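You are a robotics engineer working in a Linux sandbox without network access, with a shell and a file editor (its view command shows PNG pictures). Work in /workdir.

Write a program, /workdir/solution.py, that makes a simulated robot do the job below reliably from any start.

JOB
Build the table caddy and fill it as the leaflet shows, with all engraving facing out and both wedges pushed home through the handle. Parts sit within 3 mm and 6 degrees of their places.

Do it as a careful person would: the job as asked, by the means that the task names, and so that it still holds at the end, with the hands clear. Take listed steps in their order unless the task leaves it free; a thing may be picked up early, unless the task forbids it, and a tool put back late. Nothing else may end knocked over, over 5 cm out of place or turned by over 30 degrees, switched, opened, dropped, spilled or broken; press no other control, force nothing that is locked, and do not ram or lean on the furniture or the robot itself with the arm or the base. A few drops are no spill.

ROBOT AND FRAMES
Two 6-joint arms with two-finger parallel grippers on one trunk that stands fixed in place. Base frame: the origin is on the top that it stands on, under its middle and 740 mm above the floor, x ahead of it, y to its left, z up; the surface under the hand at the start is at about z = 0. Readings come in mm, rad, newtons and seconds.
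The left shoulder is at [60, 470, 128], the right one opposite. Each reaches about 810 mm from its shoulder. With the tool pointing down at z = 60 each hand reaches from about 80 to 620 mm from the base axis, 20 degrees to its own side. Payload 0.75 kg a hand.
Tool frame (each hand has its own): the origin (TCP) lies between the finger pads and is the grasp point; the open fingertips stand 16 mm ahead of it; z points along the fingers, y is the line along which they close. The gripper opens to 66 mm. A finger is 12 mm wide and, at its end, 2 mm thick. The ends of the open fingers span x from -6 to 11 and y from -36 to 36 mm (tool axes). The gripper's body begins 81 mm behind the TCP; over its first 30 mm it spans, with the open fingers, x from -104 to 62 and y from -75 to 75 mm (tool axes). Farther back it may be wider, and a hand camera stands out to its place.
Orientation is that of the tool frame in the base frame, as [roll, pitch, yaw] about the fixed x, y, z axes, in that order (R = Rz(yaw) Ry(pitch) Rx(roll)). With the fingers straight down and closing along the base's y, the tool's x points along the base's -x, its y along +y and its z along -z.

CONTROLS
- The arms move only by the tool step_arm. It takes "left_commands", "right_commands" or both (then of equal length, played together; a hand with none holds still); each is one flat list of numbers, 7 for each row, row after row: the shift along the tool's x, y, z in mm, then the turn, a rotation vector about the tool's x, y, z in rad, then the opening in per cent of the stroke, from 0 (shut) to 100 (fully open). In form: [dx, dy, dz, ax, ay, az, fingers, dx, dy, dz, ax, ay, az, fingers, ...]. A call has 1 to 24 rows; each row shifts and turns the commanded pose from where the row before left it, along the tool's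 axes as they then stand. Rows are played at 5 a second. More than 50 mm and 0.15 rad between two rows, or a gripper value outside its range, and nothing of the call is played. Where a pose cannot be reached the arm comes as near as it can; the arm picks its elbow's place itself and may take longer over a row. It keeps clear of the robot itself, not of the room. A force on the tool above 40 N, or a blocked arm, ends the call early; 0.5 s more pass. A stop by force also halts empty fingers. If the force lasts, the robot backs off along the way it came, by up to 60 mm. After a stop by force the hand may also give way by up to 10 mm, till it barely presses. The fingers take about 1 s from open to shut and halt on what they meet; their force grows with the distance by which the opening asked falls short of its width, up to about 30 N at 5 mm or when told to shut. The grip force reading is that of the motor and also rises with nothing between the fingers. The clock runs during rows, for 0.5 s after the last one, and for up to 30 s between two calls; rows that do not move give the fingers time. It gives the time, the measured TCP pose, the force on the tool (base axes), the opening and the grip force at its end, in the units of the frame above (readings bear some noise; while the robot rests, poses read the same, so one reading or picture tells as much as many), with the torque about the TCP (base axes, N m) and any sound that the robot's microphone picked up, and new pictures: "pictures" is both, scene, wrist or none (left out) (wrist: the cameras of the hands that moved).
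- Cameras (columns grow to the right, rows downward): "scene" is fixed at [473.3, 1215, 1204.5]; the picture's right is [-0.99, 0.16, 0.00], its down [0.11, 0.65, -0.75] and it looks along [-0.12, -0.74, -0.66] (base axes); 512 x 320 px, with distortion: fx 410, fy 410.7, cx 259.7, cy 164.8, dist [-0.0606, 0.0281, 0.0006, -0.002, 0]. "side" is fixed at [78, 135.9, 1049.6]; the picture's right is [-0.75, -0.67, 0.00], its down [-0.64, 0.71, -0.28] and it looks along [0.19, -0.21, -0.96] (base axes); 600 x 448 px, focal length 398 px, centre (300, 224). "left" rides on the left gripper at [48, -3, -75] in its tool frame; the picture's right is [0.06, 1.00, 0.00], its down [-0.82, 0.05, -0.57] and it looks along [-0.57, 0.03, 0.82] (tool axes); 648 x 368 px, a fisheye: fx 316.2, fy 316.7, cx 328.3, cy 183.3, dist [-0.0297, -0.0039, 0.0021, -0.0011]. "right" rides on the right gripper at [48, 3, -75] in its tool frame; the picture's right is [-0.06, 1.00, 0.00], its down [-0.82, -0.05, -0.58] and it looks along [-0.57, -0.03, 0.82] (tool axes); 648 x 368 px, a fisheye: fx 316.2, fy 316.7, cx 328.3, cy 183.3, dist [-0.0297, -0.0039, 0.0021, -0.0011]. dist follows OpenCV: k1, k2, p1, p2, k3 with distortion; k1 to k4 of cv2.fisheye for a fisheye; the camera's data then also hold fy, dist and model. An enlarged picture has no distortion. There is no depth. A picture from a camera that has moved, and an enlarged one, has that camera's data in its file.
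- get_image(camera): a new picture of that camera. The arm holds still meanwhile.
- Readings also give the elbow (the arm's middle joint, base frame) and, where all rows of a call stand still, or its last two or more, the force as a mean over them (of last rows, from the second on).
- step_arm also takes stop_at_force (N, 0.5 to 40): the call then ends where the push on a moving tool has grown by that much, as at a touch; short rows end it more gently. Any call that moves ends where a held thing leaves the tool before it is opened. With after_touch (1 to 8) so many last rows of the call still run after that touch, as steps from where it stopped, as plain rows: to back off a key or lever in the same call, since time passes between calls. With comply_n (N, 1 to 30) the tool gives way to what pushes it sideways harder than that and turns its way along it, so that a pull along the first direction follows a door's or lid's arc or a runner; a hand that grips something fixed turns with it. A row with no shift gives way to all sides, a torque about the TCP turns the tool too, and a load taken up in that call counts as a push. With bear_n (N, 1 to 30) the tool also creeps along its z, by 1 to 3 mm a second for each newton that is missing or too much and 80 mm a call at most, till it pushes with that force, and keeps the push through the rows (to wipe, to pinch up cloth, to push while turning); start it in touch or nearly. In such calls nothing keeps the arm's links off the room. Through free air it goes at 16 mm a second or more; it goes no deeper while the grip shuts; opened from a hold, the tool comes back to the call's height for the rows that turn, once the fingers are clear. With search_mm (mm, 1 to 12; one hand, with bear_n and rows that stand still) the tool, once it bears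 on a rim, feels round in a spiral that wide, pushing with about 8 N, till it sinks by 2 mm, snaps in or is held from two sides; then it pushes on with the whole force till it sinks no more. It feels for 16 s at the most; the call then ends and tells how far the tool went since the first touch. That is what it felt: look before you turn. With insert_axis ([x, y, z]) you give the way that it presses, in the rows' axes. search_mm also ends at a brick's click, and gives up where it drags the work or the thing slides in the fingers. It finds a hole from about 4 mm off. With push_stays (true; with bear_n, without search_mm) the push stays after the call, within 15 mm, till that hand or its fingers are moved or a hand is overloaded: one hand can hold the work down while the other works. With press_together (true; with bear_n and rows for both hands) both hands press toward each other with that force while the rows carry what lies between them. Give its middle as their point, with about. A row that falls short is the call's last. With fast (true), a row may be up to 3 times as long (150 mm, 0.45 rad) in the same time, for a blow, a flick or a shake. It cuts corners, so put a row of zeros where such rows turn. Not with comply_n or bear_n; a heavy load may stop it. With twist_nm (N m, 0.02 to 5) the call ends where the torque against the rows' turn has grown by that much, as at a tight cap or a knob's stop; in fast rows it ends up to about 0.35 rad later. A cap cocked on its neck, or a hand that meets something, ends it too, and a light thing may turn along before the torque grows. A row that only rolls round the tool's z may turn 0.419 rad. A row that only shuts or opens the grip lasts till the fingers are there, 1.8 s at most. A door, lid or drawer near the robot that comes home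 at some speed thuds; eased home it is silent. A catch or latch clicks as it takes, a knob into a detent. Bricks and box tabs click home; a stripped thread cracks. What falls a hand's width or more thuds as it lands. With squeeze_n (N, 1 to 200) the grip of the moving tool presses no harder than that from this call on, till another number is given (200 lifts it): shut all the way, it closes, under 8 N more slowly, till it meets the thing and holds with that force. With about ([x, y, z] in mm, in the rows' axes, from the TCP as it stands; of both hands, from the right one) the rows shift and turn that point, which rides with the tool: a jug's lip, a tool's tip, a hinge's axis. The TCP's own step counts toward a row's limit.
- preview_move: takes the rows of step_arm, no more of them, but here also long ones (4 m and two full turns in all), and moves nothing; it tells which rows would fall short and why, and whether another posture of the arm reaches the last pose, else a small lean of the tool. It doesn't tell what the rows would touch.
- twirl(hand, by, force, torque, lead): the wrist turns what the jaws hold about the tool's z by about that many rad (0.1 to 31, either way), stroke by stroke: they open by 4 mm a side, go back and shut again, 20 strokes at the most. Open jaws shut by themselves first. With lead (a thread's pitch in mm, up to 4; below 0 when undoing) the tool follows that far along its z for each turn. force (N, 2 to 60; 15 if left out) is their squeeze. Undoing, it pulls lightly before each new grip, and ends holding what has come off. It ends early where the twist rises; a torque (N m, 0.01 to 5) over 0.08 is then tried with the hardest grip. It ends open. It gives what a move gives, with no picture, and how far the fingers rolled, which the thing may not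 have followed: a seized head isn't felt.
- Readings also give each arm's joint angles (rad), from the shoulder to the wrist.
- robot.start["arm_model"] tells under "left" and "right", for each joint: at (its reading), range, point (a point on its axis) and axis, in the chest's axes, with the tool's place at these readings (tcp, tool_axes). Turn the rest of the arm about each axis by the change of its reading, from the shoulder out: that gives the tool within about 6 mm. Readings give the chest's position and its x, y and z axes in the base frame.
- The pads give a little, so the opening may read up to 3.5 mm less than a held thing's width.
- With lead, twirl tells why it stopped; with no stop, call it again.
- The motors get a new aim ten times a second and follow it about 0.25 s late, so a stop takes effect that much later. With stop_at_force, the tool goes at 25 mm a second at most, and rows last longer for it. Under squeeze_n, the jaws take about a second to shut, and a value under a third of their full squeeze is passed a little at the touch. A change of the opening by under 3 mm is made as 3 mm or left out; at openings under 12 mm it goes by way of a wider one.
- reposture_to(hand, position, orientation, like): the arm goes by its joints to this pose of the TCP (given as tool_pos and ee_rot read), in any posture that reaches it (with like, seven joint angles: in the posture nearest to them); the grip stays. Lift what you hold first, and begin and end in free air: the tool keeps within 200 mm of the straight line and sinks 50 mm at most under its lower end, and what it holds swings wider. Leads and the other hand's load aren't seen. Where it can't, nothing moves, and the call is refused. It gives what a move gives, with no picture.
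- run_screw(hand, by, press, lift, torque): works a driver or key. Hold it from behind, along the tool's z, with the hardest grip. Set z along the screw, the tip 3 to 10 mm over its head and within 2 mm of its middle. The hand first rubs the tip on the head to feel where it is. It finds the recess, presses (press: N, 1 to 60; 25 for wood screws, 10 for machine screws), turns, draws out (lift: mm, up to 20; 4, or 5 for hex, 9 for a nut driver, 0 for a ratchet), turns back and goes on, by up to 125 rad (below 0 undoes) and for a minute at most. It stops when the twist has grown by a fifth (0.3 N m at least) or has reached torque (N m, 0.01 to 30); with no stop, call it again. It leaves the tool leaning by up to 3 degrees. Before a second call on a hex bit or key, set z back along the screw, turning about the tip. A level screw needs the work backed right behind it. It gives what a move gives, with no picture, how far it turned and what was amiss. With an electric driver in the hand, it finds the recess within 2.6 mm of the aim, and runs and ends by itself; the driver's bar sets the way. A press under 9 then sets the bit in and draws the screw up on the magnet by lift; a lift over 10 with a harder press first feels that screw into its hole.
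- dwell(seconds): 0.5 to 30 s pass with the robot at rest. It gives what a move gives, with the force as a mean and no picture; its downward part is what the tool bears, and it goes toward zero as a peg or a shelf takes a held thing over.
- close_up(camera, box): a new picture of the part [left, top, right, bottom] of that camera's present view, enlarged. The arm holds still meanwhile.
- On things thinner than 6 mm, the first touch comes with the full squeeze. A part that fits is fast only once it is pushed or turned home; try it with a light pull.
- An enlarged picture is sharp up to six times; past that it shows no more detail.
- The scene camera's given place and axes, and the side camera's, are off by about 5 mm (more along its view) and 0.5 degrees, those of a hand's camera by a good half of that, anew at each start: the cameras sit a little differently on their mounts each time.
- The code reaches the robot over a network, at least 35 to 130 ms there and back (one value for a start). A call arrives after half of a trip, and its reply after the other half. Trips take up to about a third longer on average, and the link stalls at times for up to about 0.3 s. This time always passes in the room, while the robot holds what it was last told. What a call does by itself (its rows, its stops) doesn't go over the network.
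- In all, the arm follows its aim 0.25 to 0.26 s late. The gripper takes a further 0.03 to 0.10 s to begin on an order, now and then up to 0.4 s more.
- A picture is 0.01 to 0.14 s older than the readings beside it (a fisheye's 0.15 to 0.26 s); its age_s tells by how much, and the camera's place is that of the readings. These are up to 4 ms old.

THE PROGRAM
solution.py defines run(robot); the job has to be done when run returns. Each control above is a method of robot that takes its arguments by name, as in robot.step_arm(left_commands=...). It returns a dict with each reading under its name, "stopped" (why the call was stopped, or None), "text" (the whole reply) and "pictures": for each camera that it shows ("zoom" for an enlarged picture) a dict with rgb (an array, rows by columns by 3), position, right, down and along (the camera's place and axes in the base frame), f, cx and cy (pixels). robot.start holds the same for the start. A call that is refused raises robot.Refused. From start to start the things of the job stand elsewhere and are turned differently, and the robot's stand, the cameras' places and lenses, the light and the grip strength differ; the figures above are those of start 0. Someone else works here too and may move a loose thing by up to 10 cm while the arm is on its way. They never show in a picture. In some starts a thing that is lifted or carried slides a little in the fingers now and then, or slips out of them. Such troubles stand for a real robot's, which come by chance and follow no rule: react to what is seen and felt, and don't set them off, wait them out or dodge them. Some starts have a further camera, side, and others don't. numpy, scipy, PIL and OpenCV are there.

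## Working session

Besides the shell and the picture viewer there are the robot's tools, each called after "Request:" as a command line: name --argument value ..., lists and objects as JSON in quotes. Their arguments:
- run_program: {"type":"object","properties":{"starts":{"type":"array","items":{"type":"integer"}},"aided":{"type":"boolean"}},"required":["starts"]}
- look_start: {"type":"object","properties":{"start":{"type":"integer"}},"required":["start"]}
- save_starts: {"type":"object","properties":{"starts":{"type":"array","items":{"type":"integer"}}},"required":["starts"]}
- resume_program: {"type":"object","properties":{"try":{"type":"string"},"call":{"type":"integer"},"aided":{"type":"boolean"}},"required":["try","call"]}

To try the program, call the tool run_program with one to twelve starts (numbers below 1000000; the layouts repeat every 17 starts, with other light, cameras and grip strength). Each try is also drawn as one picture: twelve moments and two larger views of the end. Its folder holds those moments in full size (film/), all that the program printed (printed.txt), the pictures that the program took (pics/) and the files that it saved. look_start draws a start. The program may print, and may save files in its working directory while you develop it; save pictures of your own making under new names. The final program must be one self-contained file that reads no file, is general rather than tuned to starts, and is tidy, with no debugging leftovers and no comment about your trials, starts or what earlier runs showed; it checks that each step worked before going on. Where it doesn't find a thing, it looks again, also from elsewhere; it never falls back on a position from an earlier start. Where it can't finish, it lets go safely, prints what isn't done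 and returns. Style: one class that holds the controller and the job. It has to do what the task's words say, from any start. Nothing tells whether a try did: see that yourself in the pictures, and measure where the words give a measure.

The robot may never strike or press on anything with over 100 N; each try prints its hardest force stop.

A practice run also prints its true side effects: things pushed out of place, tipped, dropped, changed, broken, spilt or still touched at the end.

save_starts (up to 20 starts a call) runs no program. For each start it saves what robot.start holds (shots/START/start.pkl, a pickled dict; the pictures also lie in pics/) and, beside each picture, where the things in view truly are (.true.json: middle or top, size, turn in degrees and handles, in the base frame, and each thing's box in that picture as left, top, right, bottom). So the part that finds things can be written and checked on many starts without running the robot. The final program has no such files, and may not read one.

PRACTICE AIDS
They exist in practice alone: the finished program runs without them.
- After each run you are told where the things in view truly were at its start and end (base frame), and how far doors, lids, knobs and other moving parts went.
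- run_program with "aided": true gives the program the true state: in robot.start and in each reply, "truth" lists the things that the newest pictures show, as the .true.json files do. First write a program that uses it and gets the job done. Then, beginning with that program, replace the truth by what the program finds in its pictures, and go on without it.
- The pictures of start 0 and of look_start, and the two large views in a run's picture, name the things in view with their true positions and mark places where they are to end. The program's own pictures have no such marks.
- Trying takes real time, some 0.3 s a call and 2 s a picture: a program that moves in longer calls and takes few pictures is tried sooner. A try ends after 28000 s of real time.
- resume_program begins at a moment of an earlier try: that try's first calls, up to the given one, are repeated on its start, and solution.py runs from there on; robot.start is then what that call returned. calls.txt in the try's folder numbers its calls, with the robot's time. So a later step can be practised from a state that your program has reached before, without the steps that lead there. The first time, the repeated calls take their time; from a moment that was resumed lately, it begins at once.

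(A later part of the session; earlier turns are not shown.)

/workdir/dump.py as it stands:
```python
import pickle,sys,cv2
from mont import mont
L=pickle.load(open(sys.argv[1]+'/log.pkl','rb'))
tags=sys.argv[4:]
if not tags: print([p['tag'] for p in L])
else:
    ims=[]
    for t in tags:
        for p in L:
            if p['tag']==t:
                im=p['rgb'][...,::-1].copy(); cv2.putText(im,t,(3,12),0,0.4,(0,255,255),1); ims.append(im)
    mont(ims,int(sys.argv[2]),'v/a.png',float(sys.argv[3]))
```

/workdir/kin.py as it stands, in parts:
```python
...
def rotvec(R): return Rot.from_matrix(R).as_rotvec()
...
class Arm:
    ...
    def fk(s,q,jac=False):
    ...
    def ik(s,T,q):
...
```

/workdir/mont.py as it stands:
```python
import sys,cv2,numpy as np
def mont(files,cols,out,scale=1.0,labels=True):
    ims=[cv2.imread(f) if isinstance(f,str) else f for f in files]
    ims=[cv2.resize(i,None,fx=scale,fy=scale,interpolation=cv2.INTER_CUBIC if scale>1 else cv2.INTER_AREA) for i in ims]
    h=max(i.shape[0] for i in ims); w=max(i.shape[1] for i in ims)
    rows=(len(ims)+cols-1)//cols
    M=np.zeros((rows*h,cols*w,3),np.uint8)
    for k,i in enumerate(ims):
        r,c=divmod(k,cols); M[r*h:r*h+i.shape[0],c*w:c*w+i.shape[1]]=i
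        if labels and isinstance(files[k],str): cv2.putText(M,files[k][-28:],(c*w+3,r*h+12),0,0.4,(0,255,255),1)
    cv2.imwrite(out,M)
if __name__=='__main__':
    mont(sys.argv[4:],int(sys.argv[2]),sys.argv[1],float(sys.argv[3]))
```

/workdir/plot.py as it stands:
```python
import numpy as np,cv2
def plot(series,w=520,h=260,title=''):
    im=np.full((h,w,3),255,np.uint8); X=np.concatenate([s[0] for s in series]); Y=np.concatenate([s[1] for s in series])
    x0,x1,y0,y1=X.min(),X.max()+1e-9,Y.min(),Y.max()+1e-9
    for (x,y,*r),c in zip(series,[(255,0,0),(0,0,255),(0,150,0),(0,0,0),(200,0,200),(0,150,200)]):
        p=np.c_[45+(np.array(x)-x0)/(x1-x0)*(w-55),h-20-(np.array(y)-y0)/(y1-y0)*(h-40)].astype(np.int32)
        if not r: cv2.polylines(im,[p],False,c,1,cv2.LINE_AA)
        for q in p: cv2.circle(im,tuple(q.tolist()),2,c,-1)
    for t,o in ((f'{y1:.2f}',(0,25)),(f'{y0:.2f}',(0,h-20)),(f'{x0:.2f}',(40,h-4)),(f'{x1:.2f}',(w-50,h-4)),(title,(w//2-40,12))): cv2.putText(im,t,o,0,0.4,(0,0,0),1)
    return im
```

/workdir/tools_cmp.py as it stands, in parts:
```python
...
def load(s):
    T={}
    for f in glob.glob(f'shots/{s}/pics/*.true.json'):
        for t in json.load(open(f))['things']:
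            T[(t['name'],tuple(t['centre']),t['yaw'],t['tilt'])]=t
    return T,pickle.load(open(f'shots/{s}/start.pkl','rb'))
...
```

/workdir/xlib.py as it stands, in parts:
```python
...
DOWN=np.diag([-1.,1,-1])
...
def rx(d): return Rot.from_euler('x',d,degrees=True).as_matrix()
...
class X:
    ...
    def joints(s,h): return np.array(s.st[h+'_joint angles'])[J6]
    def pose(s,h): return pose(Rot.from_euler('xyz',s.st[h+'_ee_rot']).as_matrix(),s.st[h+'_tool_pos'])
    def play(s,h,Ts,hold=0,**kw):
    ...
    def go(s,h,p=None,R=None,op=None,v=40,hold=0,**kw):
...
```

View /workdir/v/a.png

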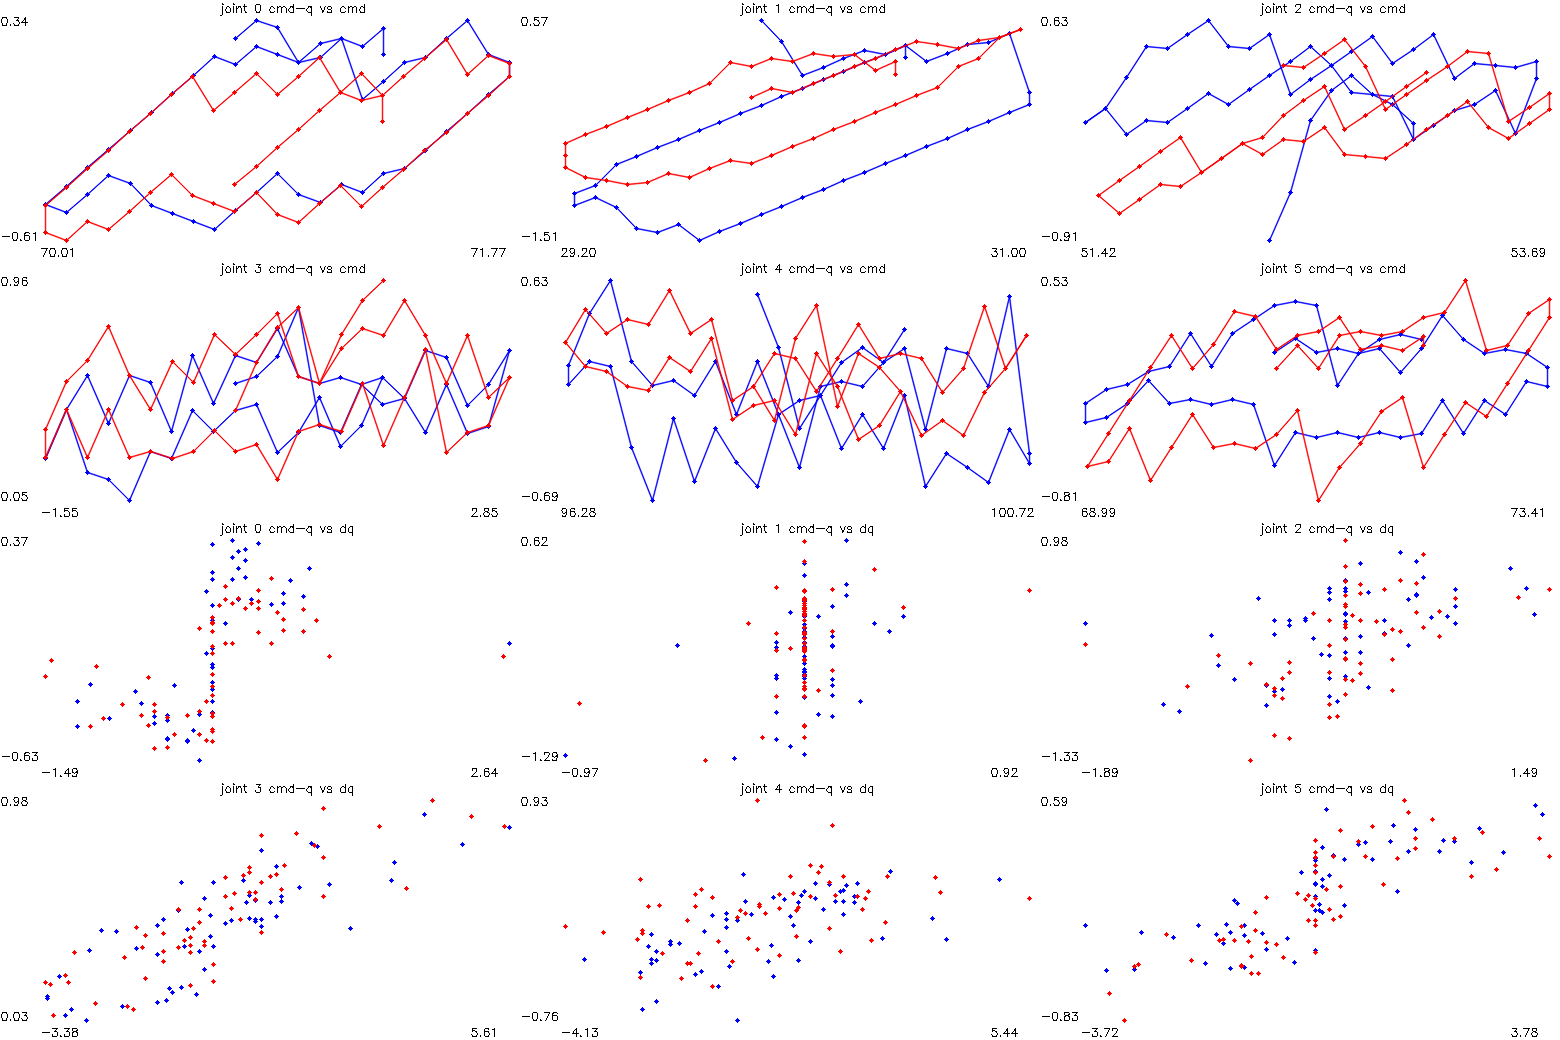

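```bash
cd /workdir && cat > t.py <<'EOF'
import pickle,numpy as np
from kin import *
np.set_printoptions(precision=2,suppress=True,linewidth=170)
L=pickle.load(open(f'runs/010_start4/fr.pkl','rb'))
A=Arm(pickle.load(open('shots/4/start.pkl','rb')),'left')
q0=L[0][1]
for i,l in enumerate(L[:42]):
    T=A.fk(l[1]); print(i,l[0],np.degrees(l[1]-q0)[[1,4]],np.degrees(l[2]-q0),l[4][:3,3]-T[:3,3],A.fk(l[2])[:3,3]-l[4][:3,3],l[3])
EOF
python3 t.py
```

```text
0 4.5 [0. 0.] [-0.26 -0.57  0.91 -0.53 -0.54 -0.09] [3.4  2.83 0.81] [ 0.01 -0.2  -0.58] [-1.6  6.5 -1.6]
1 5.3 [0.08 0.2 ] [-0.26 -0.28  0.68 -0.36 -0.03  0.03] [4.29 2.66 0.01] [-0.12  0.15  0.13] [-2.1  6.  -2.1]
2 6.2 [0.16 0.4 ] [-0.14  0.12  0.27 -0.25  0.66  0.31] [ 3.69  2.58 -0.3 ] [0.51 0.13 0.27] [-2.2  8.2 -3.2]
3 7.0 [0.24 0.6 ] [ 0.08  0.12  0.16 -0.25  0.66  0.48] [4.18 1.39 0.87] [-0.15 -0.03  0.86] [-0.3  3.4  0. ]
4 7.8 [0.32 0.8 ] [0.08 0.12 0.16 0.44 0.66 0.71] [3.58 0.49 2.04] [-0.18 -0.31  0.87] [0.  2.1 0.7]
5 8.7 [0.4 1. ] [0.14 0.12 0.39 0.67 0.78 0.88] [3.77 0.29 2.3 ] [-0.34  0.06  0.62] [-0.6  3.6 -0.8]
6 9.7 [0.48 1.2 ] [0.49 0.23 0.5  0.67 1.06 1.23] [ 2.16 -0.02  3.04] [-0.33  0.14 -0.51] [ 0.4  2.2 -0.1]
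7 10.6 [0.56 1.4 ] [0.49 0.23 0.91 0.96 1.18 1.29] [2.35 1.06 1.78] [-0.36 -0.21 -0.1 ] [-2.1  6.6 -2.2]
8 11.4 [0.64 1.6 ] [0.49 0.46 0.91 1.13 1.87 1.29] [2.74 2.04 1.41] [-0.4   0.23 -0.42] [-2.6  9.  -3. ]
9 12.2 [0.72 1.8 ] [0.54 0.46 0.91 1.13 1.58 1.63] [3.72 0.61 2.02] [0.05 0.13 0.02] [ 0.  -0.2  0. ]
10 13.1 [0.8 2. ] [0.54 0.46 0.96 1.36 1.81 1.92] [3.81 0.57 3.33] [ 0.5  0.4 -0.4] [0.1 2.3 1.3]
11 13.9 [0.88 2.2 ] [0.54 0.52 0.96 1.76 2.21 2.09] [3.79 1.03 3.22] [0.37 0.32 0.45] [0.7 3.  0. ]
12 14.9 [0.96 2.4 ] [0.77 0.52 1.36 1.87 1.87 2.32] [4.17 0.38 2.31] [-0.66 -0.22  0.39] [ 1.1 -1.1  1.6]
13 15.8 [1.04 2.6 ] [0.89 1.15 1.08 1.93 3.01 2.6 ] [3.45 1.72 0.38] [-0.23 -0.   -0.2 ] [-1.5  8.  -1.5]
14 17.6 [1.04 2.6 ] [0.89 1.27 0.96 1.93 3.01 2.72] [3.25 1.52 0.38] [ 0.11 -0.23 -0.61] [-1.2  5.6 -1.2]
15 20.4 [1.04 2.6 ] [0.94 1.27 0.96 1.93 3.07 2.72] [3.05 1.32 0.38] [-0.22  0.01 -0.6 ] [-1.   5.5 -1.7]
16 21.2 [0.96 2.4 ] [0.94 1.27 0.91 2.05 2.67 2.49] [ 1.47  0.18 -1.09] [-0.11  0.   -0.03] [-1.1  4.7 -1.8]
17 22.0 [0.88 2.2 ] [0.94 1.27 0.79 1.87 2.78 2.49] [ 0.59  0.63 -1.48] [-0.26  0.24 -0.16] [-3.3  7.3 -2.7]
18 22.9 [0.8 2. ] [0.94 1.27 0.68 1.47 2.5  2.2 ] [ 0.61  0.67 -2.57] [-0.15 -0.19  0.27] [-2.3  7.1 -2.6]
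19 23.7 [0.72 1.8 ] [0.94 1.27 0.68 1.47 2.21 2.2 ] [-0.68 -0.09 -3.78] [-0.14  0.06  0.29] [-1.   4.2 -1.8]
20 24.5 [0.64 1.6 ] [0.94 1.27 0.27 1.13 2.21 1.8 ] [-0.46 -0.06 -2.89] [-0.45 -0.29  0.24] [-0.9  3.  -1.8]
21 25.4 [0.56 1.4 ] [0.89 1.27 0.27 0.84 1.46 1.8 ] [-0.35 -1.84 -4.22] [ 0.06 -0.09  0.25] [ 1.6 -6.2  1.5]
22 26.2 [0.48 1.2 ] [0.89 1.27 0.27 0.84 1.58 1.63] [-1.94 -1.12 -5.36] [-0.06 -0.01  0.27] [-0.8  1.1 -1.5]
23 27.0 [0.4 1. ] [ 0.77  1.27 -0.01  0.73  1.18  1.4 ] [-1.33 -2.61 -5.  ] [-0.25  0.2   0.13] [ 0.9 -5.4  0.8]
24 27.8 [0.32 0.8 ] [ 0.77  1.27 -0.01  0.33  1.18  1.23] [-1.62 -1.41 -6.26] [-0.24 -0.16  0.21] [-0.4 -0.8 -0.4]
25 28.6 [0.24 0.6 ] [ 0.66  1.27 -0.01  0.27  0.66  1.  ] [-2.02 -2.61 -7.43] [0.26 0.11 0.13] [ 0.6 -5.5  1. ]
26 29.5 [0.16 0.4 ] [ 0.49  1.27 -0.01  0.15  0.49  0.83] [-1.61 -2.42 -8.6 ] [0.24 0.35 0.1 ] [ 2.2 -5.   0.7]
27 30.3 [0.08 0.2 ] [ 0.49  1.27 -0.01 -0.25  0.38  0.6 ] [-1.21 -1.64 -9.49] [-0.33  0.01 -0.22] [ 1.5 -4.5  0.5]
28 31.1 [0. 0.] [ 0.49  1.27 -0.53 -0.42  0.6   0.6 ] [-2.1  -1.67 -8.09] [-0.25 -0.04 -0.17] [-0.6 -0.4 -2.1]
29 31.9 [-0.08 -0.2 ] [ 0.49  1.27 -0.53 -0.53  0.26  0.03] [-2.7 -1.9 -9.3] [-0.49 -0.45 -0.2 ] [-0.2 -2.7 -0.3]
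30 32.8 [-0.16 -0.4 ] [ 0.37  1.27 -0.64 -0.82 -0.14 -0.2 ] [-2.2  -3.04 -9.62] [-0.15  0.07 -0.53] [ 2.2 -5.1 -0.1]
31 33.6 [-0.24 -0.6 ] [ 0.26  1.27 -0.93 -0.82 -0.03 -0.38] [-2.4  -2.39 -9.55] [-0.47 -0.29 -0.35] [-1.   1.8 -3. ]
32 34.4 [-0.32 -0.8 ] [ 0.14  1.04 -0.93 -1.05 -0.6  -0.6 ] [-2.7  -3.64 -8.89] [ 0.5   0.26 -0.24] [ 2.5 -8.3  2.2]
33 35.2 [-0.4 -1. ] [-0.03  1.04 -0.93 -1.05 -0.31 -0.78] [-2.49 -1.8  -9.94] [-0.21  0.21 -0.44] [-1.1 -0.1 -2.5]
34 36.1 [-0.48 -1.2 ] [-0.14  0.92 -1.04 -1.33 -0.83 -1.12] [ -2.19  -2.37 -10.5 ] [ 0.43 -0.09  0.48] [-0.2 -2.1 -1.3]
35 36.9 [-0.56 -1.4 ] [-0.14  0.64 -0.93 -1.56 -1.52 -1.18] [-2.3  -3.75 -9.37] [0.26 0.25 0.07] [  2.6 -10.1   2.8]
36 37.7 [-0.64 -1.6 ] [-0.14  0.46 -0.81 -2.02 -1.74 -1.29] [-1.7  -2.53 -9.75] [-0.35 -0.37  0.14] [ 2.9 -8.6  1.7]
37 38.5 [-0.72 -1.8 ] [-0.26  0.46 -0.81 -2.02 -1.8  -1.46] [ -2.8   -2.72 -10.74] [ 0.17  0.29 -0.15] [ 1.4 -6.3  0.3]
38 40.4 [-0.72 -1.8 ] [-0.26  0.46 -0.81 -2.02 -1.8  -1.58] [ -2.6   -2.62 -10.34] [-0.03  0.19 -0.55] [ 1.9 -5.6  1.2]
39 43.2 [-0.72 -1.8 ] [-0.26  0.35 -0.81 -2.02 -1.92 -1.58] [-2.4  -2.42 -9.84] [-0.15 -0.25 -0.02] [ 1.6 -6.1  0.4]
40 44.0 [-0.64 -1.6 ] [-0.26  0.35 -0.81 -2.02 -2.03 -1.46] [-0.6  -3.03 -8.45] [-0.21 -0.33 -0.11] [ 3.5 -8.8  2.3]
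41 44.8 [-0.56 -1.4 ] [-0.26  0.23 -0.53 -1.96 -2.03 -1.29] [ 0.2  -2.95 -8.27] [0.09 0.08 0.48] [ 2.7 -7.9  2.4]
```

```bash
cd /workdir && cat > solution.py <<'EOF'
import sys,os
sys.path.insert(0,'/workdir')
from xlib import *
def run(robot):
  x=X(robot); x.quiet=True; rng=np.random.default_rng(1); L=[]
  x.go('right',[300,-300,300],DOWN)
  h='left'; A=x.arm[h]
  x.go(h,[225,0,200],DOWN,hold=2)
  T0=x.cmd[h].copy()
  def to(tag,Ts,hold=0,**kw):
    x.play(h,Ts,hold,**kw); L.append((tag,x.st['time'],x.q[h].copy(),x.joints(h),np.array(x.st[h+'_wrist_force']),x.pose(h),x.cmd[h].copy(),np.array(x.st[h+'_torque'])))
  sh=lambda d:pose(None,d)@T0
  try:
    for i in range(10): to('zero',[T0])
    for i in range(12): to('tiny',[sh([0,0,0.02*(i%2+1)])])
    for i in range(8):
        x.st=robot.dwell(seconds=0.5); L.append(('dwell',x.st['time'],x.q[h].copy(),x.joints(h),np.array(x.st[h+'_wrist_force']),x.pose(h),x.cmd[h].copy(),np.array(x.st[h+'_torque'])))
    for i in range(12): to('half',[sh([0,0,-0.5*i])])
    for i in range(12): to('one',[sh([0,0,-6-1*i])])
    for i in range(12): to('slow',[sh([0,0,-18-2*i-k*0.25]) for k in range(1,9)])
    for i in range(8):
        to('up',[sh([0,0,0])]); to('down',[sh([0,0,-k*4]) for k in range(1,7)])
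  finally: pickle.dump(L,open('fr.pkl','wb'))
EOF
cat > t.py <<'EOF'
import pickle,numpy as np,sys
from kin import *
np.set_printoptions(precision=2,suppress=True,linewidth=170,floatmode='fixed')
L=pickle.load(open(f'runs/011_start4/fr.pkl','rb'))
A=Arm(pickle.load(open('shots/4/start.pkl','rb')),'left')
for i,(tag,t,qc,q,F,T,C,M) in enumerate(L):
    if tag=='up': continue
    q2=A.ik(T,q)[0]
    print(tag,np.degrees(q2-qc),T[:3,3]-C[:3,3],np.degrees(rotvec(T[:3,:3]@C[:3,:3].T)),F[1:])
EOF
```

```text
(no output)
```

Request:
run_program --starts '[4]' --aided true

```text
start 4: the program ran to its end; ended at 99 s after 84 calls; force stops 0; side effects: none; picture: runs/011_start4/film.png
truly, at the start (base frame, mm): caddy base middle [196.0, 42.0, 5.0], turned -44.0 degrees; caddy end wall middle [240.0, 245.0, 40.0], turned -90.0 degrees; engraved caddy wall middle [350.0, 245.0, 37.0], turned -90.0 degrees; caddy end wall middle [295.0, 245.0, 40.0], turned -90.0 degrees; engraved caddy wall middle [405.0, 245.0, 37.0], turned -90.0 degrees; caddy handle middle [460.0, 245.0, 75.0], turned -90.0 degrees; ketchup bottle middle [431.0, -167.0, 73.0], turned 90.0 degrees; mustard bottle middle [441.0, -569.0, 73.0], turned -69.0 degrees; salt shaker middle [469.0, -442.0, 44.0], turned 102.0 degrees; pepper shaker middle [592.0, -287.0, 44.0], turned 18.0 degrees; toothpick dispenser middle [239.0, -550.0, 44.0], turned -49.0 degrees; caddy deck middle [315.0, -290.0, 23.0], turned -90.0 degrees; caddy wedge middle [445.0, -37.0, 24.0], turned -90.0 degrees; caddy wedge middle [445.0, -102.0, 24.0], turned -90.0 degrees; menu plaque middle [445.0, 50.0, 64.0], turned -90.0 degrees; caddy leaflet middle [601.0, 2.0, 133.0], turned -94.0 degrees
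truly, at the end (base frame, mm): caddy base middle [196.0, 42.0, 5.0], turned -44.0 degrees; caddy end wall middle [240.0, 245.0, 40.0], turned -90.0 degrees; engraved caddy wall middle [350.0, 245.0, 37.0], turned -90.0 degrees; caddy end wall middle [295.0, 245.0, 40.0], turned -90.0 degrees; engraved caddy wall middle [405.0, 245.0, 37.0], turned -90.0 degrees; caddy handle middle [460.0, 245.0, 75.0], turned -90.0 degrees; ketchup bottle middle [431.0, -167.0, 73.0], turned 90.0 degrees; mustard bottle middle [441.0, -569.0, 73.0], turned -69.0 degrees; salt shaker middle [469.0, -442.0, 44.0], turned 102.0 degrees; pepper shaker middle [592.0, -287.0, 44.0], turned 18.0 degrees; toothpick dispenser middle [239.0, -550.0, 44.0], turned -49.0 degrees; caddy deck middle [315.0, -290.0, 23.0], turned -90.0 degrees; caddy wedge middle [445.0, -37.0, 24.0], turned -90.0 degrees; caddy wedge middle [445.0, -102.0, 24.0], turned -90.0 degrees; menu plaque middle [445.0, 50.0, 64.0], turned -90.0 degrees; caddy leaflet middle [601.0, 2.0, 133.0], turned -94.0 degrees
```

```bash
cd /workdir && python3 t.py
```

```text
zero [-0.18 -0.46  0.76 -0.38 -0.09 -0.32] [1.90 3.20 0.10] [ 0.32 -0.29 -0.09] [ 5.90 -1.40]
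zero [-0.18 -0.46  0.76 -0.38 -0.09 -0.32] [1.90 3.20 0.10] [ 0.32 -0.29 -0.09] [ 5.40 -0.90]
zero [-0.17 -0.43  0.69 -0.38 -0.05 -0.32] [1.90 3.10 0.20] [ 0.32 -0.29 -0.09] [ 5.10 -2.60]
zero [-0.19 -0.51  0.82 -0.34 -0.21 -0.32] [1.90 3.00 0.20] [ 0.21 -0.29 -0.09] [ 3.70 -1.60]
zero [-0.19 -0.51  0.82 -0.34 -0.21 -0.32] [1.90 3.00 0.20] [ 0.21 -0.29 -0.09] [ 5.10 -1.80]
zero [-0.18 -0.49  0.78 -0.34 -0.19 -0.32] [1.90 2.90 0.20] [ 0.21 -0.29 -0.09] [ 4.20 -1.10]
zero [-0.18 -0.46  0.76 -0.34 -0.20 -0.31] [1.90 2.80 0.10] [ 0.21 -0.29 -0.09] [ 4.40 -0.90]
zero [-0.17 -0.47  0.77 -0.34 -0.20 -0.30] [1.80 2.80 0.10] [ 0.21 -0.29 -0.09] [ 4.80 -1.60]
zero [-0.18 -0.37  0.56 -0.34 -0.09 -0.31] [2.00 2.50 0.30] [ 0.21 -0.29 -0.09] [ 4.30 -1.30]
zero [-0.18 -0.37  0.56 -0.34 -0.09 -0.31] [2.00 2.50 0.30] [ 0.21 -0.29 -0.09] [ 3.90 -0.60]
tiny [-0.14 -0.34  0.52 -0.45 -0.12 -0.35] [2.10 2.30 0.28] [ 0.21 -0.40 -0.15] [2.60 0.20]
tiny [-0.13 -0.36  0.57 -0.45 -0.15 -0.33] [2.00 2.30 0.16] [ 0.21 -0.40 -0.15] [ 1.90 -0.40]
tiny [-0.13 -0.36  0.57 -0.45 -0.15 -0.33] [2.00 2.30 0.18] [ 0.21 -0.40 -0.15] [2.10 0.00]
tiny [-0.12 -0.34  0.55 -0.45 -0.16 -0.33] [2.00 2.20 0.06] [ 0.21 -0.40 -0.15] [ 2.00 -0.20]
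tiny [-0.12 -0.34  0.55 -0.45 -0.15 -0.33] [2.00 2.20 0.08] [ 0.21 -0.40 -0.15] [2.20 0.30]
tiny [-0.12 -0.34  0.58 -0.45 -0.18 -0.33] [ 2.00  2.20 -0.04] [ 0.21 -0.40 -0.15] [1.90 0.10]
tiny [-0.12 -0.34  0.57 -0.45 -0.17 -0.33] [ 2.00  2.20 -0.02] [ 0.21 -0.40 -0.15] [ 1.80 -0.40]
tiny [-0.12 -0.31  0.53 -0.45 -0.16 -0.33] [ 2.00  2.10 -0.04] [ 0.21 -0.40 -0.15] [ 1.60 -0.30]
tiny [-0.12 -0.32  0.55 -0.45 -0.18 -0.33] [ 2.00  2.10 -0.12] [ 0.21 -0.40 -0.15] [ 0.80 -0.20]
tiny [-0.12 -0.32  0.56 -0.45 -0.18 -0.33] [ 2.00  2.10 -0.14] [ 0.21 -0.40 -0.15] [1.40 1.20]
tiny [-0.12 -0.32  0.58 -0.45 -0.20 -0.33] [ 2.00  2.10 -0.22] [ 0.21 -0.40 -0.15] [ 0.30 -0.40]
tiny [-0.11 -0.29  0.54 -0.45 -0.19 -0.32] [ 2.00  2.00 -0.24] [ 0.21 -0.40 -0.15] [ 1.80 -0.50]
dwell [-0.08 -0.28  0.59 -0.45 -0.25 -0.29] [ 1.80  1.80 -0.64] [ 0.21 -0.40 -0.15] [ 1.30 -0.50]
dwell [-0.08 -0.28  0.59 -0.45 -0.25 -0.29] [ 1.80  1.80 -0.64] [ 0.21 -0.40 -0.15] [1.30 0.20]
dwell [-0.08 -0.28  0.61 -0.45 -0.27 -0.29] [ 1.80  1.80 -0.74] [ 0.21 -0.40 -0.15] [ 1.90 -1.30]
dwell [-0.08 -0.25  0.57 -0.45 -0.25 -0.29] [ 1.80  1.70 -0.74] [ 0.21 -0.40 -0.15] [ 0.40 -0.10]
dwell [-0.08 -0.26  0.59 -0.45 -0.28 -0.29] [ 1.80  1.70 -0.84] [ 0.21 -0.40 -0.15] [1.20 0.30]
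dwell [-0.08 -0.26  0.59 -0.45 -0.28 -0.29] [ 1.80  1.70 -0.84] [ 0.21 -0.40 -0.15] [1.40 0.40]
dwell [-0.08 -0.26  0.62 -0.45 -0.30 -0.29] [ 1.80  1.70 -0.94] [ 0.21 -0.40 -0.15] [ 1.40 -0.10]
dwell [-0.08 -0.26  0.62 -0.45 -0.30 -0.29] [ 1.80  1.70 -0.94] [ 0.21 -0.40 -0.15] [1.90 0.10]
half [-0.08 -0.23  0.56 -0.45 -0.27 -0.28] [ 1.80  1.60 -0.90] [ 0.21 -0.40 -0.15] [ 0.70 -0.40]
half [-0.08 -0.21  0.43 -0.45 -0.16 -0.28] [ 1.80  1.60 -0.40] [ 0.21 -0.40 -0.15] [ 4.40 -2.60]
half [-0.06 -0.18  0.28 -0.45 -0.04 -0.27] [1.70 1.50 0.10] [ 0.21 -0.40 -0.15] [ 8.40 -2.10]
half [-0.07 -0.15  0.13 -0.45  0.07 -0.28] [1.80 1.50 0.60] [ 0.21 -0.40 -0.15] [ 7.20 -1.10]
half [-0.12 -0.04  0.02 -0.38  0.22 -0.26] [1.90 1.60 0.20] [ 0.32 -0.29 -0.09] [ 6.60 -2.50]
half [-0.08 -0.02 -0.10 -0.45  0.18 -0.23] [2.00 1.10 0.70] [ 0.21 -0.40 -0.09] [ 5.90 -1.70]
half [-0.06  0.04 -0.32 -0.45  0.34 -0.21] [1.90 0.90 1.30] [ 0.21 -0.40 -0.09] [ 4.50 -0.90]
half [-0.06  0.08 -0.47 -0.45  0.44 -0.21] [1.90 0.80 1.70] [ 0.21 -0.40 -0.09] [ 5.80 -1.30]
half [-0.04  0.02 -0.46 -0.46  0.18 -0.13] [2.10 0.00 2.20] [-0.09 -0.52 -0.02] [0.00 2.00]
half [-0.04  0.03 -0.53 -0.46  0.24 -0.13] [2.10 0.00 2.50] [-0.09 -0.52 -0.02] [-0.30  1.10]
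half [-0.03  0.09 -0.70 -0.48  0.41 -0.11] [2.00 0.00 2.90] [-0.03 -0.52 -0.02] [0.90 1.30]
half [-0.03  0.07 -0.41 -0.46  0.08 -0.11] [ 2.10 -0.30  1.50] [-0.09 -0.52 -0.02] [-1.80  2.10]
one [-0.02  0.13 -0.58 -0.48  0.25 -0.10] [ 2.00 -0.30  1.90] [-0.03 -0.52 -0.02] [0.30 0.70]
one [-0.03  0.15 -0.48 -0.46  0.07 -0.11] [ 2.20 -0.60  1.20] [-0.09 -0.52 -0.02] [-2.50  2.80]
one [-0.03  0.21 -0.63 -0.46  0.17 -0.10] [ 2.20 -0.80  1.50] [-0.09 -0.52 -0.02] [-2.90  2.10]
one [-0.06  0.20 -0.38 -0.41  0.13 -0.07] [ 2.10 -0.20  0.20] [ 0.09 -0.40  0.03] [-2.60  2.30]
one [-0.06  0.27 -0.50 -0.37  0.08 -0.06] [ 2.20 -0.80  0.30] [-0.02 -0.40  0.03] [-2.80  2.60]
one [-0.00  0.29 -0.30 -0.45  0.07 -0.01] [ 1.80 -0.40 -1.00] [ 0.21 -0.40  0.03] [-3.50  2.90]
one [-0.02  0.29 -0.41 -0.41  0.07 -0.02] [ 1.90 -0.70 -0.40] [ 0.09 -0.40  0.03] [-4.00  2.50]
one [-0.00  0.35 -0.40 -0.45  0.11 -0.01] [ 1.90 -0.60 -1.00] [ 0.21 -0.40  0.03] [-3.00  2.40]
one [-0.02  0.40 -0.52 -0.45  0.18 -0.03] [ 2.10 -0.70 -0.80] [ 0.21 -0.40  0.03] [-4.90  2.60]
one [-0.03  0.37 -0.59 -0.41  0.18 -0.03] [ 2.10 -0.90 -0.10] [ 0.09 -0.40  0.03] [-4.00  2.40]
one [ 0.02  0.37 -0.31 -0.49  0.11  0.02] [ 1.70 -0.40 -1.60] [ 0.32 -0.40  0.04] [-5.30  2.20]
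one [ 0.01  0.40 -0.51 -0.45  0.17  0.01] [ 1.80 -0.80 -0.80] [ 0.21 -0.40  0.03] [-4.70  2.50]
slow [-0.02  0.46 -0.38 -0.40  0.18 -0.01] [ 1.80 -0.40 -2.00] [ 0.38 -0.29  0.03] [-2.40  1.10]
slow [ 0.03  0.41 -0.51 -0.45  0.16 -0.03] [ 1.70 -0.90 -0.90] [ 0.21 -0.40 -0.03] [-5.10  1.90]
slow [ 0.03  0.54 -0.63 -0.43  0.46  0.04] [ 1.50 -0.40 -1.40] [ 0.49 -0.29  0.04] [-4.30  1.80]
slow [ 0.02  0.53 -0.80 -0.40  0.54  0.04] [ 1.50 -0.70 -0.40] [ 0.38 -0.29  0.03] [-0.60 -0.10]
slow [ 0.03  0.52 -0.80 -0.43  0.47 -0.01] [ 1.60 -0.90 -0.30] [ 0.32 -0.34 -0.02] [-4.20  2.20]
slow [ 0.05  0.51 -1.08 -0.45  0.63  0.00] [ 1.60 -1.30  1.20] [ 0.21 -0.40 -0.03] [-1.60  0.40]
slow [ 0.07  0.54 -1.01 -0.48  0.64  0.03] [ 1.50 -1.10  0.60] [ 0.32 -0.40 -0.03] [-4.60  3.00]
slow [ 0.06  0.52 -1.04 -0.45  0.76  0.07] [ 1.40 -0.80  0.90] [ 0.38 -0.34  0.02] [0.60 0.10]
slow [ 0.07  0.50 -1.36 -0.45  0.92  0.02] [ 1.50 -1.30  2.80] [ 0.21 -0.40 -0.03] [-3.50  1.80]
slow [ 0.06  0.54 -1.26 -0.45  0.96  0.08] [ 1.40 -0.90  1.90] [ 0.38 -0.34  0.02] [-1.40  1.40]
slow [ 0.07  0.56 -1.68 -0.45  1.18  0.08] [ 1.60 -1.60  3.90] [ 0.21 -0.40  0.02] [-3.50  2.50]
slow [ 0.11  0.50 -1.42 -0.48  1.09  0.13] [ 1.20 -1.10  3.10] [ 0.32 -0.40  0.02] [-3.20  1.00]
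down [ 0.07  0.72 -1.48 -0.40  1.03  0.08] [ 1.30 -1.40  1.50] [ 0.38 -0.29  0.03] [-5.30  2.50]
down [ 0.05  0.65 -1.32 -0.40  0.94  0.00] [ 1.40 -1.10  1.30] [ 0.38 -0.29 -0.02] [-6.60  2.10]
down [ 0.11  0.79 -1.94 -0.49  1.31  0.05] [ 1.40 -1.90  3.20] [ 0.32 -0.40 -0.03] [-4.60  2.60]
down [ 0.08  0.68 -1.33 -0.43  1.03  0.09] [ 1.20 -0.90  1.10] [ 0.49 -0.29  0.04] [-7.00  1.90]
down [ 0.09  0.73 -1.51 -0.41  1.09  0.09] [ 1.20 -1.30  1.50] [ 0.44 -0.29  0.04] [-5.10  2.40]
down [ 0.09  0.78 -1.63 -0.43  1.22  0.04] [ 1.20 -1.30  1.70] [ 0.49 -0.29 -0.02] [-5.70  1.70]
down [ 0.09  0.73 -1.46 -0.42  1.05  0.04] [ 1.20 -1.30  1.30] [ 0.43 -0.29 -0.02] [-6.20  1.80]
down [ 0.10  0.67 -1.53 -0.40  1.11  0.10] [ 1.00 -1.30  2.10] [ 0.38 -0.29  0.02] [-5.90  1.90]
```

```bash
cd /workdir && cat > solution.py <<'EOF'
import sys,os
sys.path.insert(0,'/workdir')
from xlib import *
def run(robot):
  x=X(robot); x.quiet=True; rng=np.random.default_rng(1); L=[]
  x.go('right',[300,-300,300],DOWN)
  h='left'; A=x.arm[h]
  x.go(h,[225,0,80],DOWN,hold=2)
  T0=x.cmd[h].copy()
  def to(tag,Ts,hold=0,**kw):
    x.play(h,Ts,hold,**kw); L.append((tag,x.st['time'],x.q[h].copy(),x.joints(h),np.array(x.st[h+'_wrist_force']),x.pose(h),x.cmd[h].copy(),np.array(x.st[h+'_torque'])))
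  try:
    for i in range(20): to('rx',[pose(rx(0.15*i)@DOWN,T0[:3,3])])
    for i in range(20): to('rxh',[pose(rx(3-0.15*i)@DOWN,T0[:3,3])],4)
    for i in range(14): to('y',[pose(DOWN,T0[:3,3]+[0,0.4*i,0])])
    for i in range(14): to('x',[pose(DOWN,T0[:3,3]+[0.5*i,5.2,0])])
  finally: pickle.dump(L,open('fr.pkl','wb'))
EOF
cat > t.py <<'EOF'
import pickle,numpy as np,sys
from kin import *
np.set_printoptions(precision=2,suppress=True,linewidth=170,floatmode='fixed')
L=pickle.load(open(f'runs/012_start4/fr.pkl','rb'))
A=Arm(pickle.load(open('shots/4/start.pkl','rb')),'left')
for i,(tag,t,qc,q,F,T,C,M) in enumerate(L):
    print(tag,np.round(np.degrees(q-qc)*100).astype(int),np.round((T[:3,3]-C[:3,3])*10).astype(int),np.round(np.degrees(rotvec(T[:3,:3]@C[:3,:3].T))*100).astype(int),F[1])
EOF
```

```text
(no output)
```

Request:
run_program --starts '[4]' --aided true

```text
start 4: the program ran to its end; ended at 76 s after 70 calls; force stops 0; side effects: none; picture: runs/012_start4/film.png
truly, at the start (base frame, mm): caddy base middle [196.0, 42.0, 5.0], turned -44.0 degrees; caddy end wall middle [240.0, 245.0, 40.0], turned -90.0 degrees; engraved caddy wall middle [350.0, 245.0, 37.0], turned -90.0 degrees; caddy end wall middle [295.0, 245.0, 40.0], turned -90.0 degrees; engraved caddy wall middle [405.0, 245.0, 37.0], turned -90.0 degrees; caddy handle middle [460.0, 245.0, 75.0], turned -90.0 degrees; ketchup bottle middle [431.0, -167.0, 73.0], turned 90.0 degrees; mustard bottle middle [441.0, -569.0, 73.0], turned -69.0 degrees; salt shaker middle [469.0, -442.0, 44.0], turned 102.0 degrees; pepper shaker middle [592.0, -287.0, 44.0], turned 18.0 degrees; toothpick dispenser middle [239.0, -550.0, 44.0], turned -49.0 degrees; caddy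 deck middle [315.0, -290.0, 23.0], turned -90.0 degrees; caddy wedge middle [445.0, -37.0, 24.0], turned -90.0 degrees; caddy wedge middle [445.0, -102.0, 24.0], turned -90.0 degrees; menu plaque middle [445.0, 50.0, 64.0], turned -90.0 degrees; caddy leaflet middle [601.0, 2.0, 133.0], turned -94.0 degrees
truly, at the end (base frame, mm): caddy base middle [196.0, 42.0, 5.0], turned -44.0 degrees; caddy end wall middle [240.0, 245.0, 40.0], turned -90.0 degrees; engraved caddy wall middle [350.0, 245.0, 37.0], turned -90.0 degrees; caddy end wall middle [295.0, 245.0, 40.0], turned -90.0 degrees; engraved caddy wall middle [405.0, 245.0, 37.0], turned -90.0 degrees; caddy handle middle [460.0, 245.0, 75.0], turned -90.0 degrees; ketchup bottle middle [431.0, -167.0, 73.0], turned 90.0 degrees; mustard bottle middle [441.0, -569.0, 73.0], turned -69.0 degrees; salt shaker middle [469.0, -442.0, 44.0], turned 102.0 degrees; pepper shaker middle [592.0, -287.0, 44.0], turned 18.0 degrees; toothpick dispenser middle [239.0, -550.0, 44.0], turned -49.0 degrees; caddy deck middle [315.0, -290.0, 23.0], turned -90.0 degrees; caddy wedge middle [445.0, -37.0, 24.0], turned -90.0 degrees; caddy wedge middle [445.0, -102.0, 24.0], turned -90.0 degrees; menu plaque middle [445.0, 50.0, 64.0], turned -90.0 degrees; caddy leaflet middle [601.0, 2.0, 133.0], turned -94.0 degrees
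```

```bash
cd /workdir && python3 t.py
```

```text
rx [ -6 -34  85 -22 -10 -27] [ 1 35 -7] [ 38 -17 -32] 6.6
rx [ -8 -44  91 -17 -32 -31] [ 1 33 -8] [ 23 -17 -32] 6.7
rx [-10 -37  57 -23 -42 -34] [ 8 16  0] [ -9 -23 -32] 7.6
rx [-12  -8  29 -47   6  15] [16 18 -5] [ 39 -34   9] 7.0
rx [-14  -6  23 -42  -4  11] [17 14 -5] [ 24 -40   9] 6.9
rx [-16 -17  41 -37 -26   8] [17 13 -5] [  9 -40   9] 6.3
rx [-18 -27  41 -32  -7   5] [17 16  1] [ 11 -29   9] 5.4
rx [ -9 -37  59 -27 -29   2] [17 15  1] [ -4 -29   9] 4.9
rx [-11 -36  54 -22 -10   5] [14 21  3] [  9 -23   9] 6.6
rx [-13 -30  31 -39  14  13] [21 25  5] [ 35 -29  21] 7.0
rx [-15 -29  32 -46  16  10] [23 25  6] [ 31 -29  21] 7.9
rx [-17 -28  50 -41  -6   8] [23 24  6] [ 16 -29  21] 6.3
rx [-19 -38  56 -36 -27   5] [23 23  7] [  1 -29  21] 6.9
rx [-21 -49  74 -31 -49   2] [23 22  7] [-14 -29  21] 6.5
rx [-23 -31  29 -55  -2  22] [31 25  6] [ 28 -52  21] 7.5
rx [-24 -30  47 -50 -23  19] [31 24  6] [ 13 -52  21] 7.6
rx [-26 -12  19 -45  -5  16] [31 20  1] [ 21 -40  21] 8.2
rx [-28 -22  37 -40 -26  14] [31 19  1] [  6 -40  21] 5.9
rx [-30 -16  21 -36  -8  11] [31 18  0] [  8 -29  21] 8.3
rx [-32 -15  22 -31 -18   8] [33 13  1] [ -7 -29  21] 7.5
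rxh [-23 -26  29 -26 -22   6] [31 18  1] [ -4 -29  21] 6.5
rxh [-21  -4  10 -31  -1   8] [31 16  1] [ 11 -29  21] 6.7
rxh [-19   7  -8 -36  21  11] [31 14  1] [ 26 -29  21] 5.3
rxh [-17  18 -54 -40  71  14] [30 12 11] [ 58 -17  21] 7.2
rxh [-15  28 -72 -45  93  16] [30 10 12] [ 61 -29  21] 6.4
rxh [-13  50 -90 -27  57  19] [ 28 -12   7] [ 13 -23  32] -3.0
rxh [ -11   61 -108  -32   79   22] [ 28 -11   5] [ 28 -23  32] -1.0
rxh [ -9  60 -98 -48  49  25] [ 29 -11  -9] [ 38 -40  21] -4.3
rxh [  -7   71 -104  -53   70   28] [ 28  -9 -11] [ 53 -29  21] -3.8
rxh [ -5  81 -93 -30  46  30] [ 23 -15 -29] [ 45 -17  21] -5.1
rxh [  -3   92 -100  -35   67   33] [ 23 -14 -29] [ 60 -17  21] -5.1
rxh [  -1  102 -118  -39   89   36] [ 22 -13 -30] [ 75 -17  21] -3.5
rxh [  1 113 -44 -44   7  39] [ 18  -2 -74] [ 90 -17  21] -9.2
rxh [  3 112 -56 -49  29  42] [ 17  -1 -73] [105 -17  21] -7.2
rxh [  5 122 -73 -54  50  45] [ 17   0 -72] [108 -23  21] -7.0
rxh [  7 132 -91 -59  72  48] [ 16   0 -70] [123 -23  21] -6.0
rxh [  9 131 -86 -65  53  52] [ 18  -6 -74] [121 -23  21] -7.7
rxh [ 10 141 -92 -70  63  55] [ 17  -4 -79] [125 -17  21] -8.0
rxh [ 12 146 -92 -75  79  58] [ 17  -4 -81] [140 -17  21] -7.7
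rxh [ 14 156 -81 -28  49  61] [  1 -10 -92] [126  12  32] -8.0
y [ 16 115 -18 -45 -10  30] [  2  -1 -93] [101 -11   9] -9.1
y [ 18 123 -32 -45  -5  32] [  2  -5 -92] [101 -11   9] -7.7
y [ 20 130 -45 -45   1  33] [  2  -8 -92] [101 -11   9] -7.5
y [ 21 115 -35 -45  -5  35] [  2  -7 -90] [ 89 -11   3] -7.7
y [ 23 117 -31 -45   0  36] [  0  -7 -87] [ 89 -11   3] -8.7
y [ 24 125 -45 -45   6  38] [  0  -9 -83] [ 89 -11   3] -7.7
y [ 26 133 -58 -45  11  34] [  1 -12 -82] [ 89 -11   3] -7.2
y [ 27 118 -60 -45  17  35] [ -1 -12 -79] [ 89 -11   3] -7.8
y [ 29 125 -61 -45  22  37] [ -1 -15 -79] [ 89 -11   3] -8.2
y [ 19 127 -46 -45  11  27] [ -4 -11 -84] [ 89 -12  -9] -8.9
y [ 20 135 -47 -45  16  28] [ -4 -14 -83] [ 89 -12  -9] -7.8
y [ 22 108 -43 -45  10  30] [ -4  -9 -80] [101 -12  -9] -8.5
y [ 23 116 -45 -45  15  31] [ -4 -12 -79] [101 -12  -9] -7.7
y [ 25 118 -18 -45  -2  33] [ -8  -4 -85] [101 -12  -9] -7.7
x [ 25 106 -18 -45  -2  33] [ -8  -3 -84] [101 -12  -9] -8.1
x [ 31 103 -12 -45  -5  38] [-13  -2 -83] [101 -12  -9] -7.1
x [ 36 100  -6 -45  -7  32] [-18  -2 -82] [101 -12 -20] -4.8
x [ 41  96   0 -45  -9  38] [-22  -2 -81] [101 -12 -20] -6.5
x [ 47  93   6 -45 -12  32] [-26  -2 -80] [101 -12 -26] -1.8
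x [ 41  89  11 -45 -14  32] [-24   2 -80] [ 89 -12 -26] -3.4
x [ 35  86  17 -45 -17  26] [-21   5 -79] [ 89 -12 -26] -3.5
x [ 35  71  23 -45 -19  20] [-20   6 -77] [ 89 -12 -26] -3.2
x [ 40  67  29 -45 -22  25] [-23   7 -75] [ 89 -12 -26] -0.7
x [ 45  64  35 -45 -24  30] [-27   7 -74] [ 89 -12 -26] -1.2
x [ 51  60  30 -45  -4  24] [-30  11 -72] [101 -12 -26] 2.1
x [ 45  57  36 -45  -6  30] [-32  11 -70] [101 -12 -26] 1.4
x [ 50  53  42 -45  -9  35] [-34  12 -68] [101 -12 -26] 1.4
x [ 44  50  31 -45 -11  35] [-28   7 -58] [ 78 -12 -32] 4.1
```

```bash
cd /workdir
cat > tab2.py <<'EOF'
import json,glob
for s in range(17):
    T={}
    for k in range(s,51,17):
      for f in glob.glob(f'shots/{k}/pics/*.true.json'):
        for t in json.load(open(f))['things']: T.setdefault(t['name'],t)
    c=lambda n:'%4d,%4d'%tuple(T[n]['centre'][:2]) if n in T else '    ?    '
    h=T['caddy handle']['centre']
    print('%2d'%s,'off %3d,%3d'%(h[0]-460,h[1]-245),'base',c('caddy base'),'%4d'%(T['caddy base']['yaw']%180),'K',c('ketchup bottle'),'M',c('mustard bottle'),'S',c('salt shaker'),'P',c('pepper shaker'),'T',c('toothpick dispenser'),'L',c('caddy leaflet'),int(T['caddy leaflet']['yaw']), ('deck',T['caddy deck']['centre'],T['caddy deck']['yaw'],T['caddy deck']['tilt']) if T['caddy deck']['tilt'] else '')
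EOF
python3 tab2.py; python3 dump.py runs/007_start13; python3 dump.py runs/003_start13; python3 dump.py runs/006_start13
```

```text
 0 off   0,  0 base  244, -34  148 K  156,-211 M  430,-214 S  242,-450 P  558,-278 T  518,-362 L  600,  28 -91 
 1 off -50, 50 base  211,  57   89 K  502,-330 M  496,-191 S  458,-467 P  393,-265 T  105,-142 L  549,  89 -90 
 2 off   0,  0 base  246,-108  177 K  427,-200 M  447,-294 S  198,-488 P  519,-356 T  553,-485 L  609,  30 -89 ('deck', [261.0, -254.0, 22.0], -103.0, 12)
 3 off -50,-50 base  194, -79  151 K  201,-594 M  383,-552 S  566,-514 P  414,-239 T  531,-310 L  559, -31 -89 
 4 off   0,  0 base  196,  42  136 K  431,-167 M  441,-569 S  469,-442 P  592,-287 T  239,-550 L  601,   2 -94 
 5 off   0,  0 base  150, -31   93 K  584,-405 M  277,  60 S  546,-254 P  423,-436 T  276,-485 L  608,   6 -92 
 6 off   0,  0 base  195, -42   85 K  337,  15 M  365,  97 S  209,-469 P  490,-248 T  349,-578 L  607,  18 -92 
 7 off   0, 50 base  195,  27  158 K  631,-218 M  393, -60 S  488,-155 P  195,-203 T  413,-338 L  604, 106 -92 
 8 off   0,  0 base  214, -71  148 K  427,-198 M  561,-242 S  497,-388 P  338,-531 T  388,-316 L  599,  59 -88 ('deck', [236.0, -239.0, 19.0], -105.0, 8)
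 9 off -50,  0 base  219,   0  127 K  449,-313 M  383,-190 S  274,-550 P  288,-484 T  365,-439 L  544, -15 -93 
10 off -50,-50 base  199, -98   94 K  382,-510 M  389,-228 S  411,-394 P  182,-549 T  381,-449 L  564, -30 -91 
11 off -50, 50 base  209,  40   56 K  608,-355 M  375,-220 S  338,-499 P  543,-396 T  434,-397 L  540,  75 -94 
12 off   0,  0 base  254,   2  136 K  508,-182 M  509,-412 S  284,-519 P  395,-448 T  493,-262 L  608,  91 -87 
13 off   0,  0 base  256, -44  106 K  459,-411 M  417,-564 S  415,-329 P  459,-570 T  116,-261 L  613, -41 -90 
14 off   0,  0 base  205, -32   58 K  599,-408 M  427,-210 S  516,-280 P  292,-569 T  267,-444 L  593,  41 -95 
15 off -50,  0 base  186, -67  116 K  341,-555 M  399,-189 S  378,-365 P  437,-451 T  339,-474 L  550,  40 -89 
16 off   0,  0 base  250,  21  173 K  644,-406 M  374,-105 S  371,-502 P  159, -96 T  466,-256 L  614,  10 -90 
['handle_above', 'handle_at', 'handle_shut', 'handle_held', 'handle_edge', 'handle_face', 'long_above', 'long_at', 'long_shut', 'long_held', 'long_edge', 'long_face', 'end_above', 'end_at', 'end_shut', 'end_held', 'end_edge', 'end_face', 'plaque_above', 'plaque_at', 'plaque_shut', 'plaque_held', 'plaque_edge', 'plaque_face', 'wedge_above', 'wedge_at', 'wedge_shut', 'wedge_held', 'wedge_edge', 'wedge_face', 'wedge_l', 'wedge_lz']
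['base', 'deck', 'rack', 'rack2', 'rack3']
['grip_open', 'grip_side', 'grip_shut', 'handle_above', 'handle_at', 'handle_shut', 'handle_held', 'handle_edge', 'handle_face', 'handle_r', 'long_above', 'long_at', 'long_shut', 'long_held', 'long_edge', 'long_face', 'long_r', 'end_above', 'end_at', 'end_shut', 'end_held', 'end_edge', 'end_face', 'end_r']
```

```bash
cd /workdir && python3 dump.py runs/007_start13 3 0.85 handle_face long_face plaque_face wedge_face wedge_l wedge_lz wedge_above wedge_at long_above
```

```text
(no output)
```

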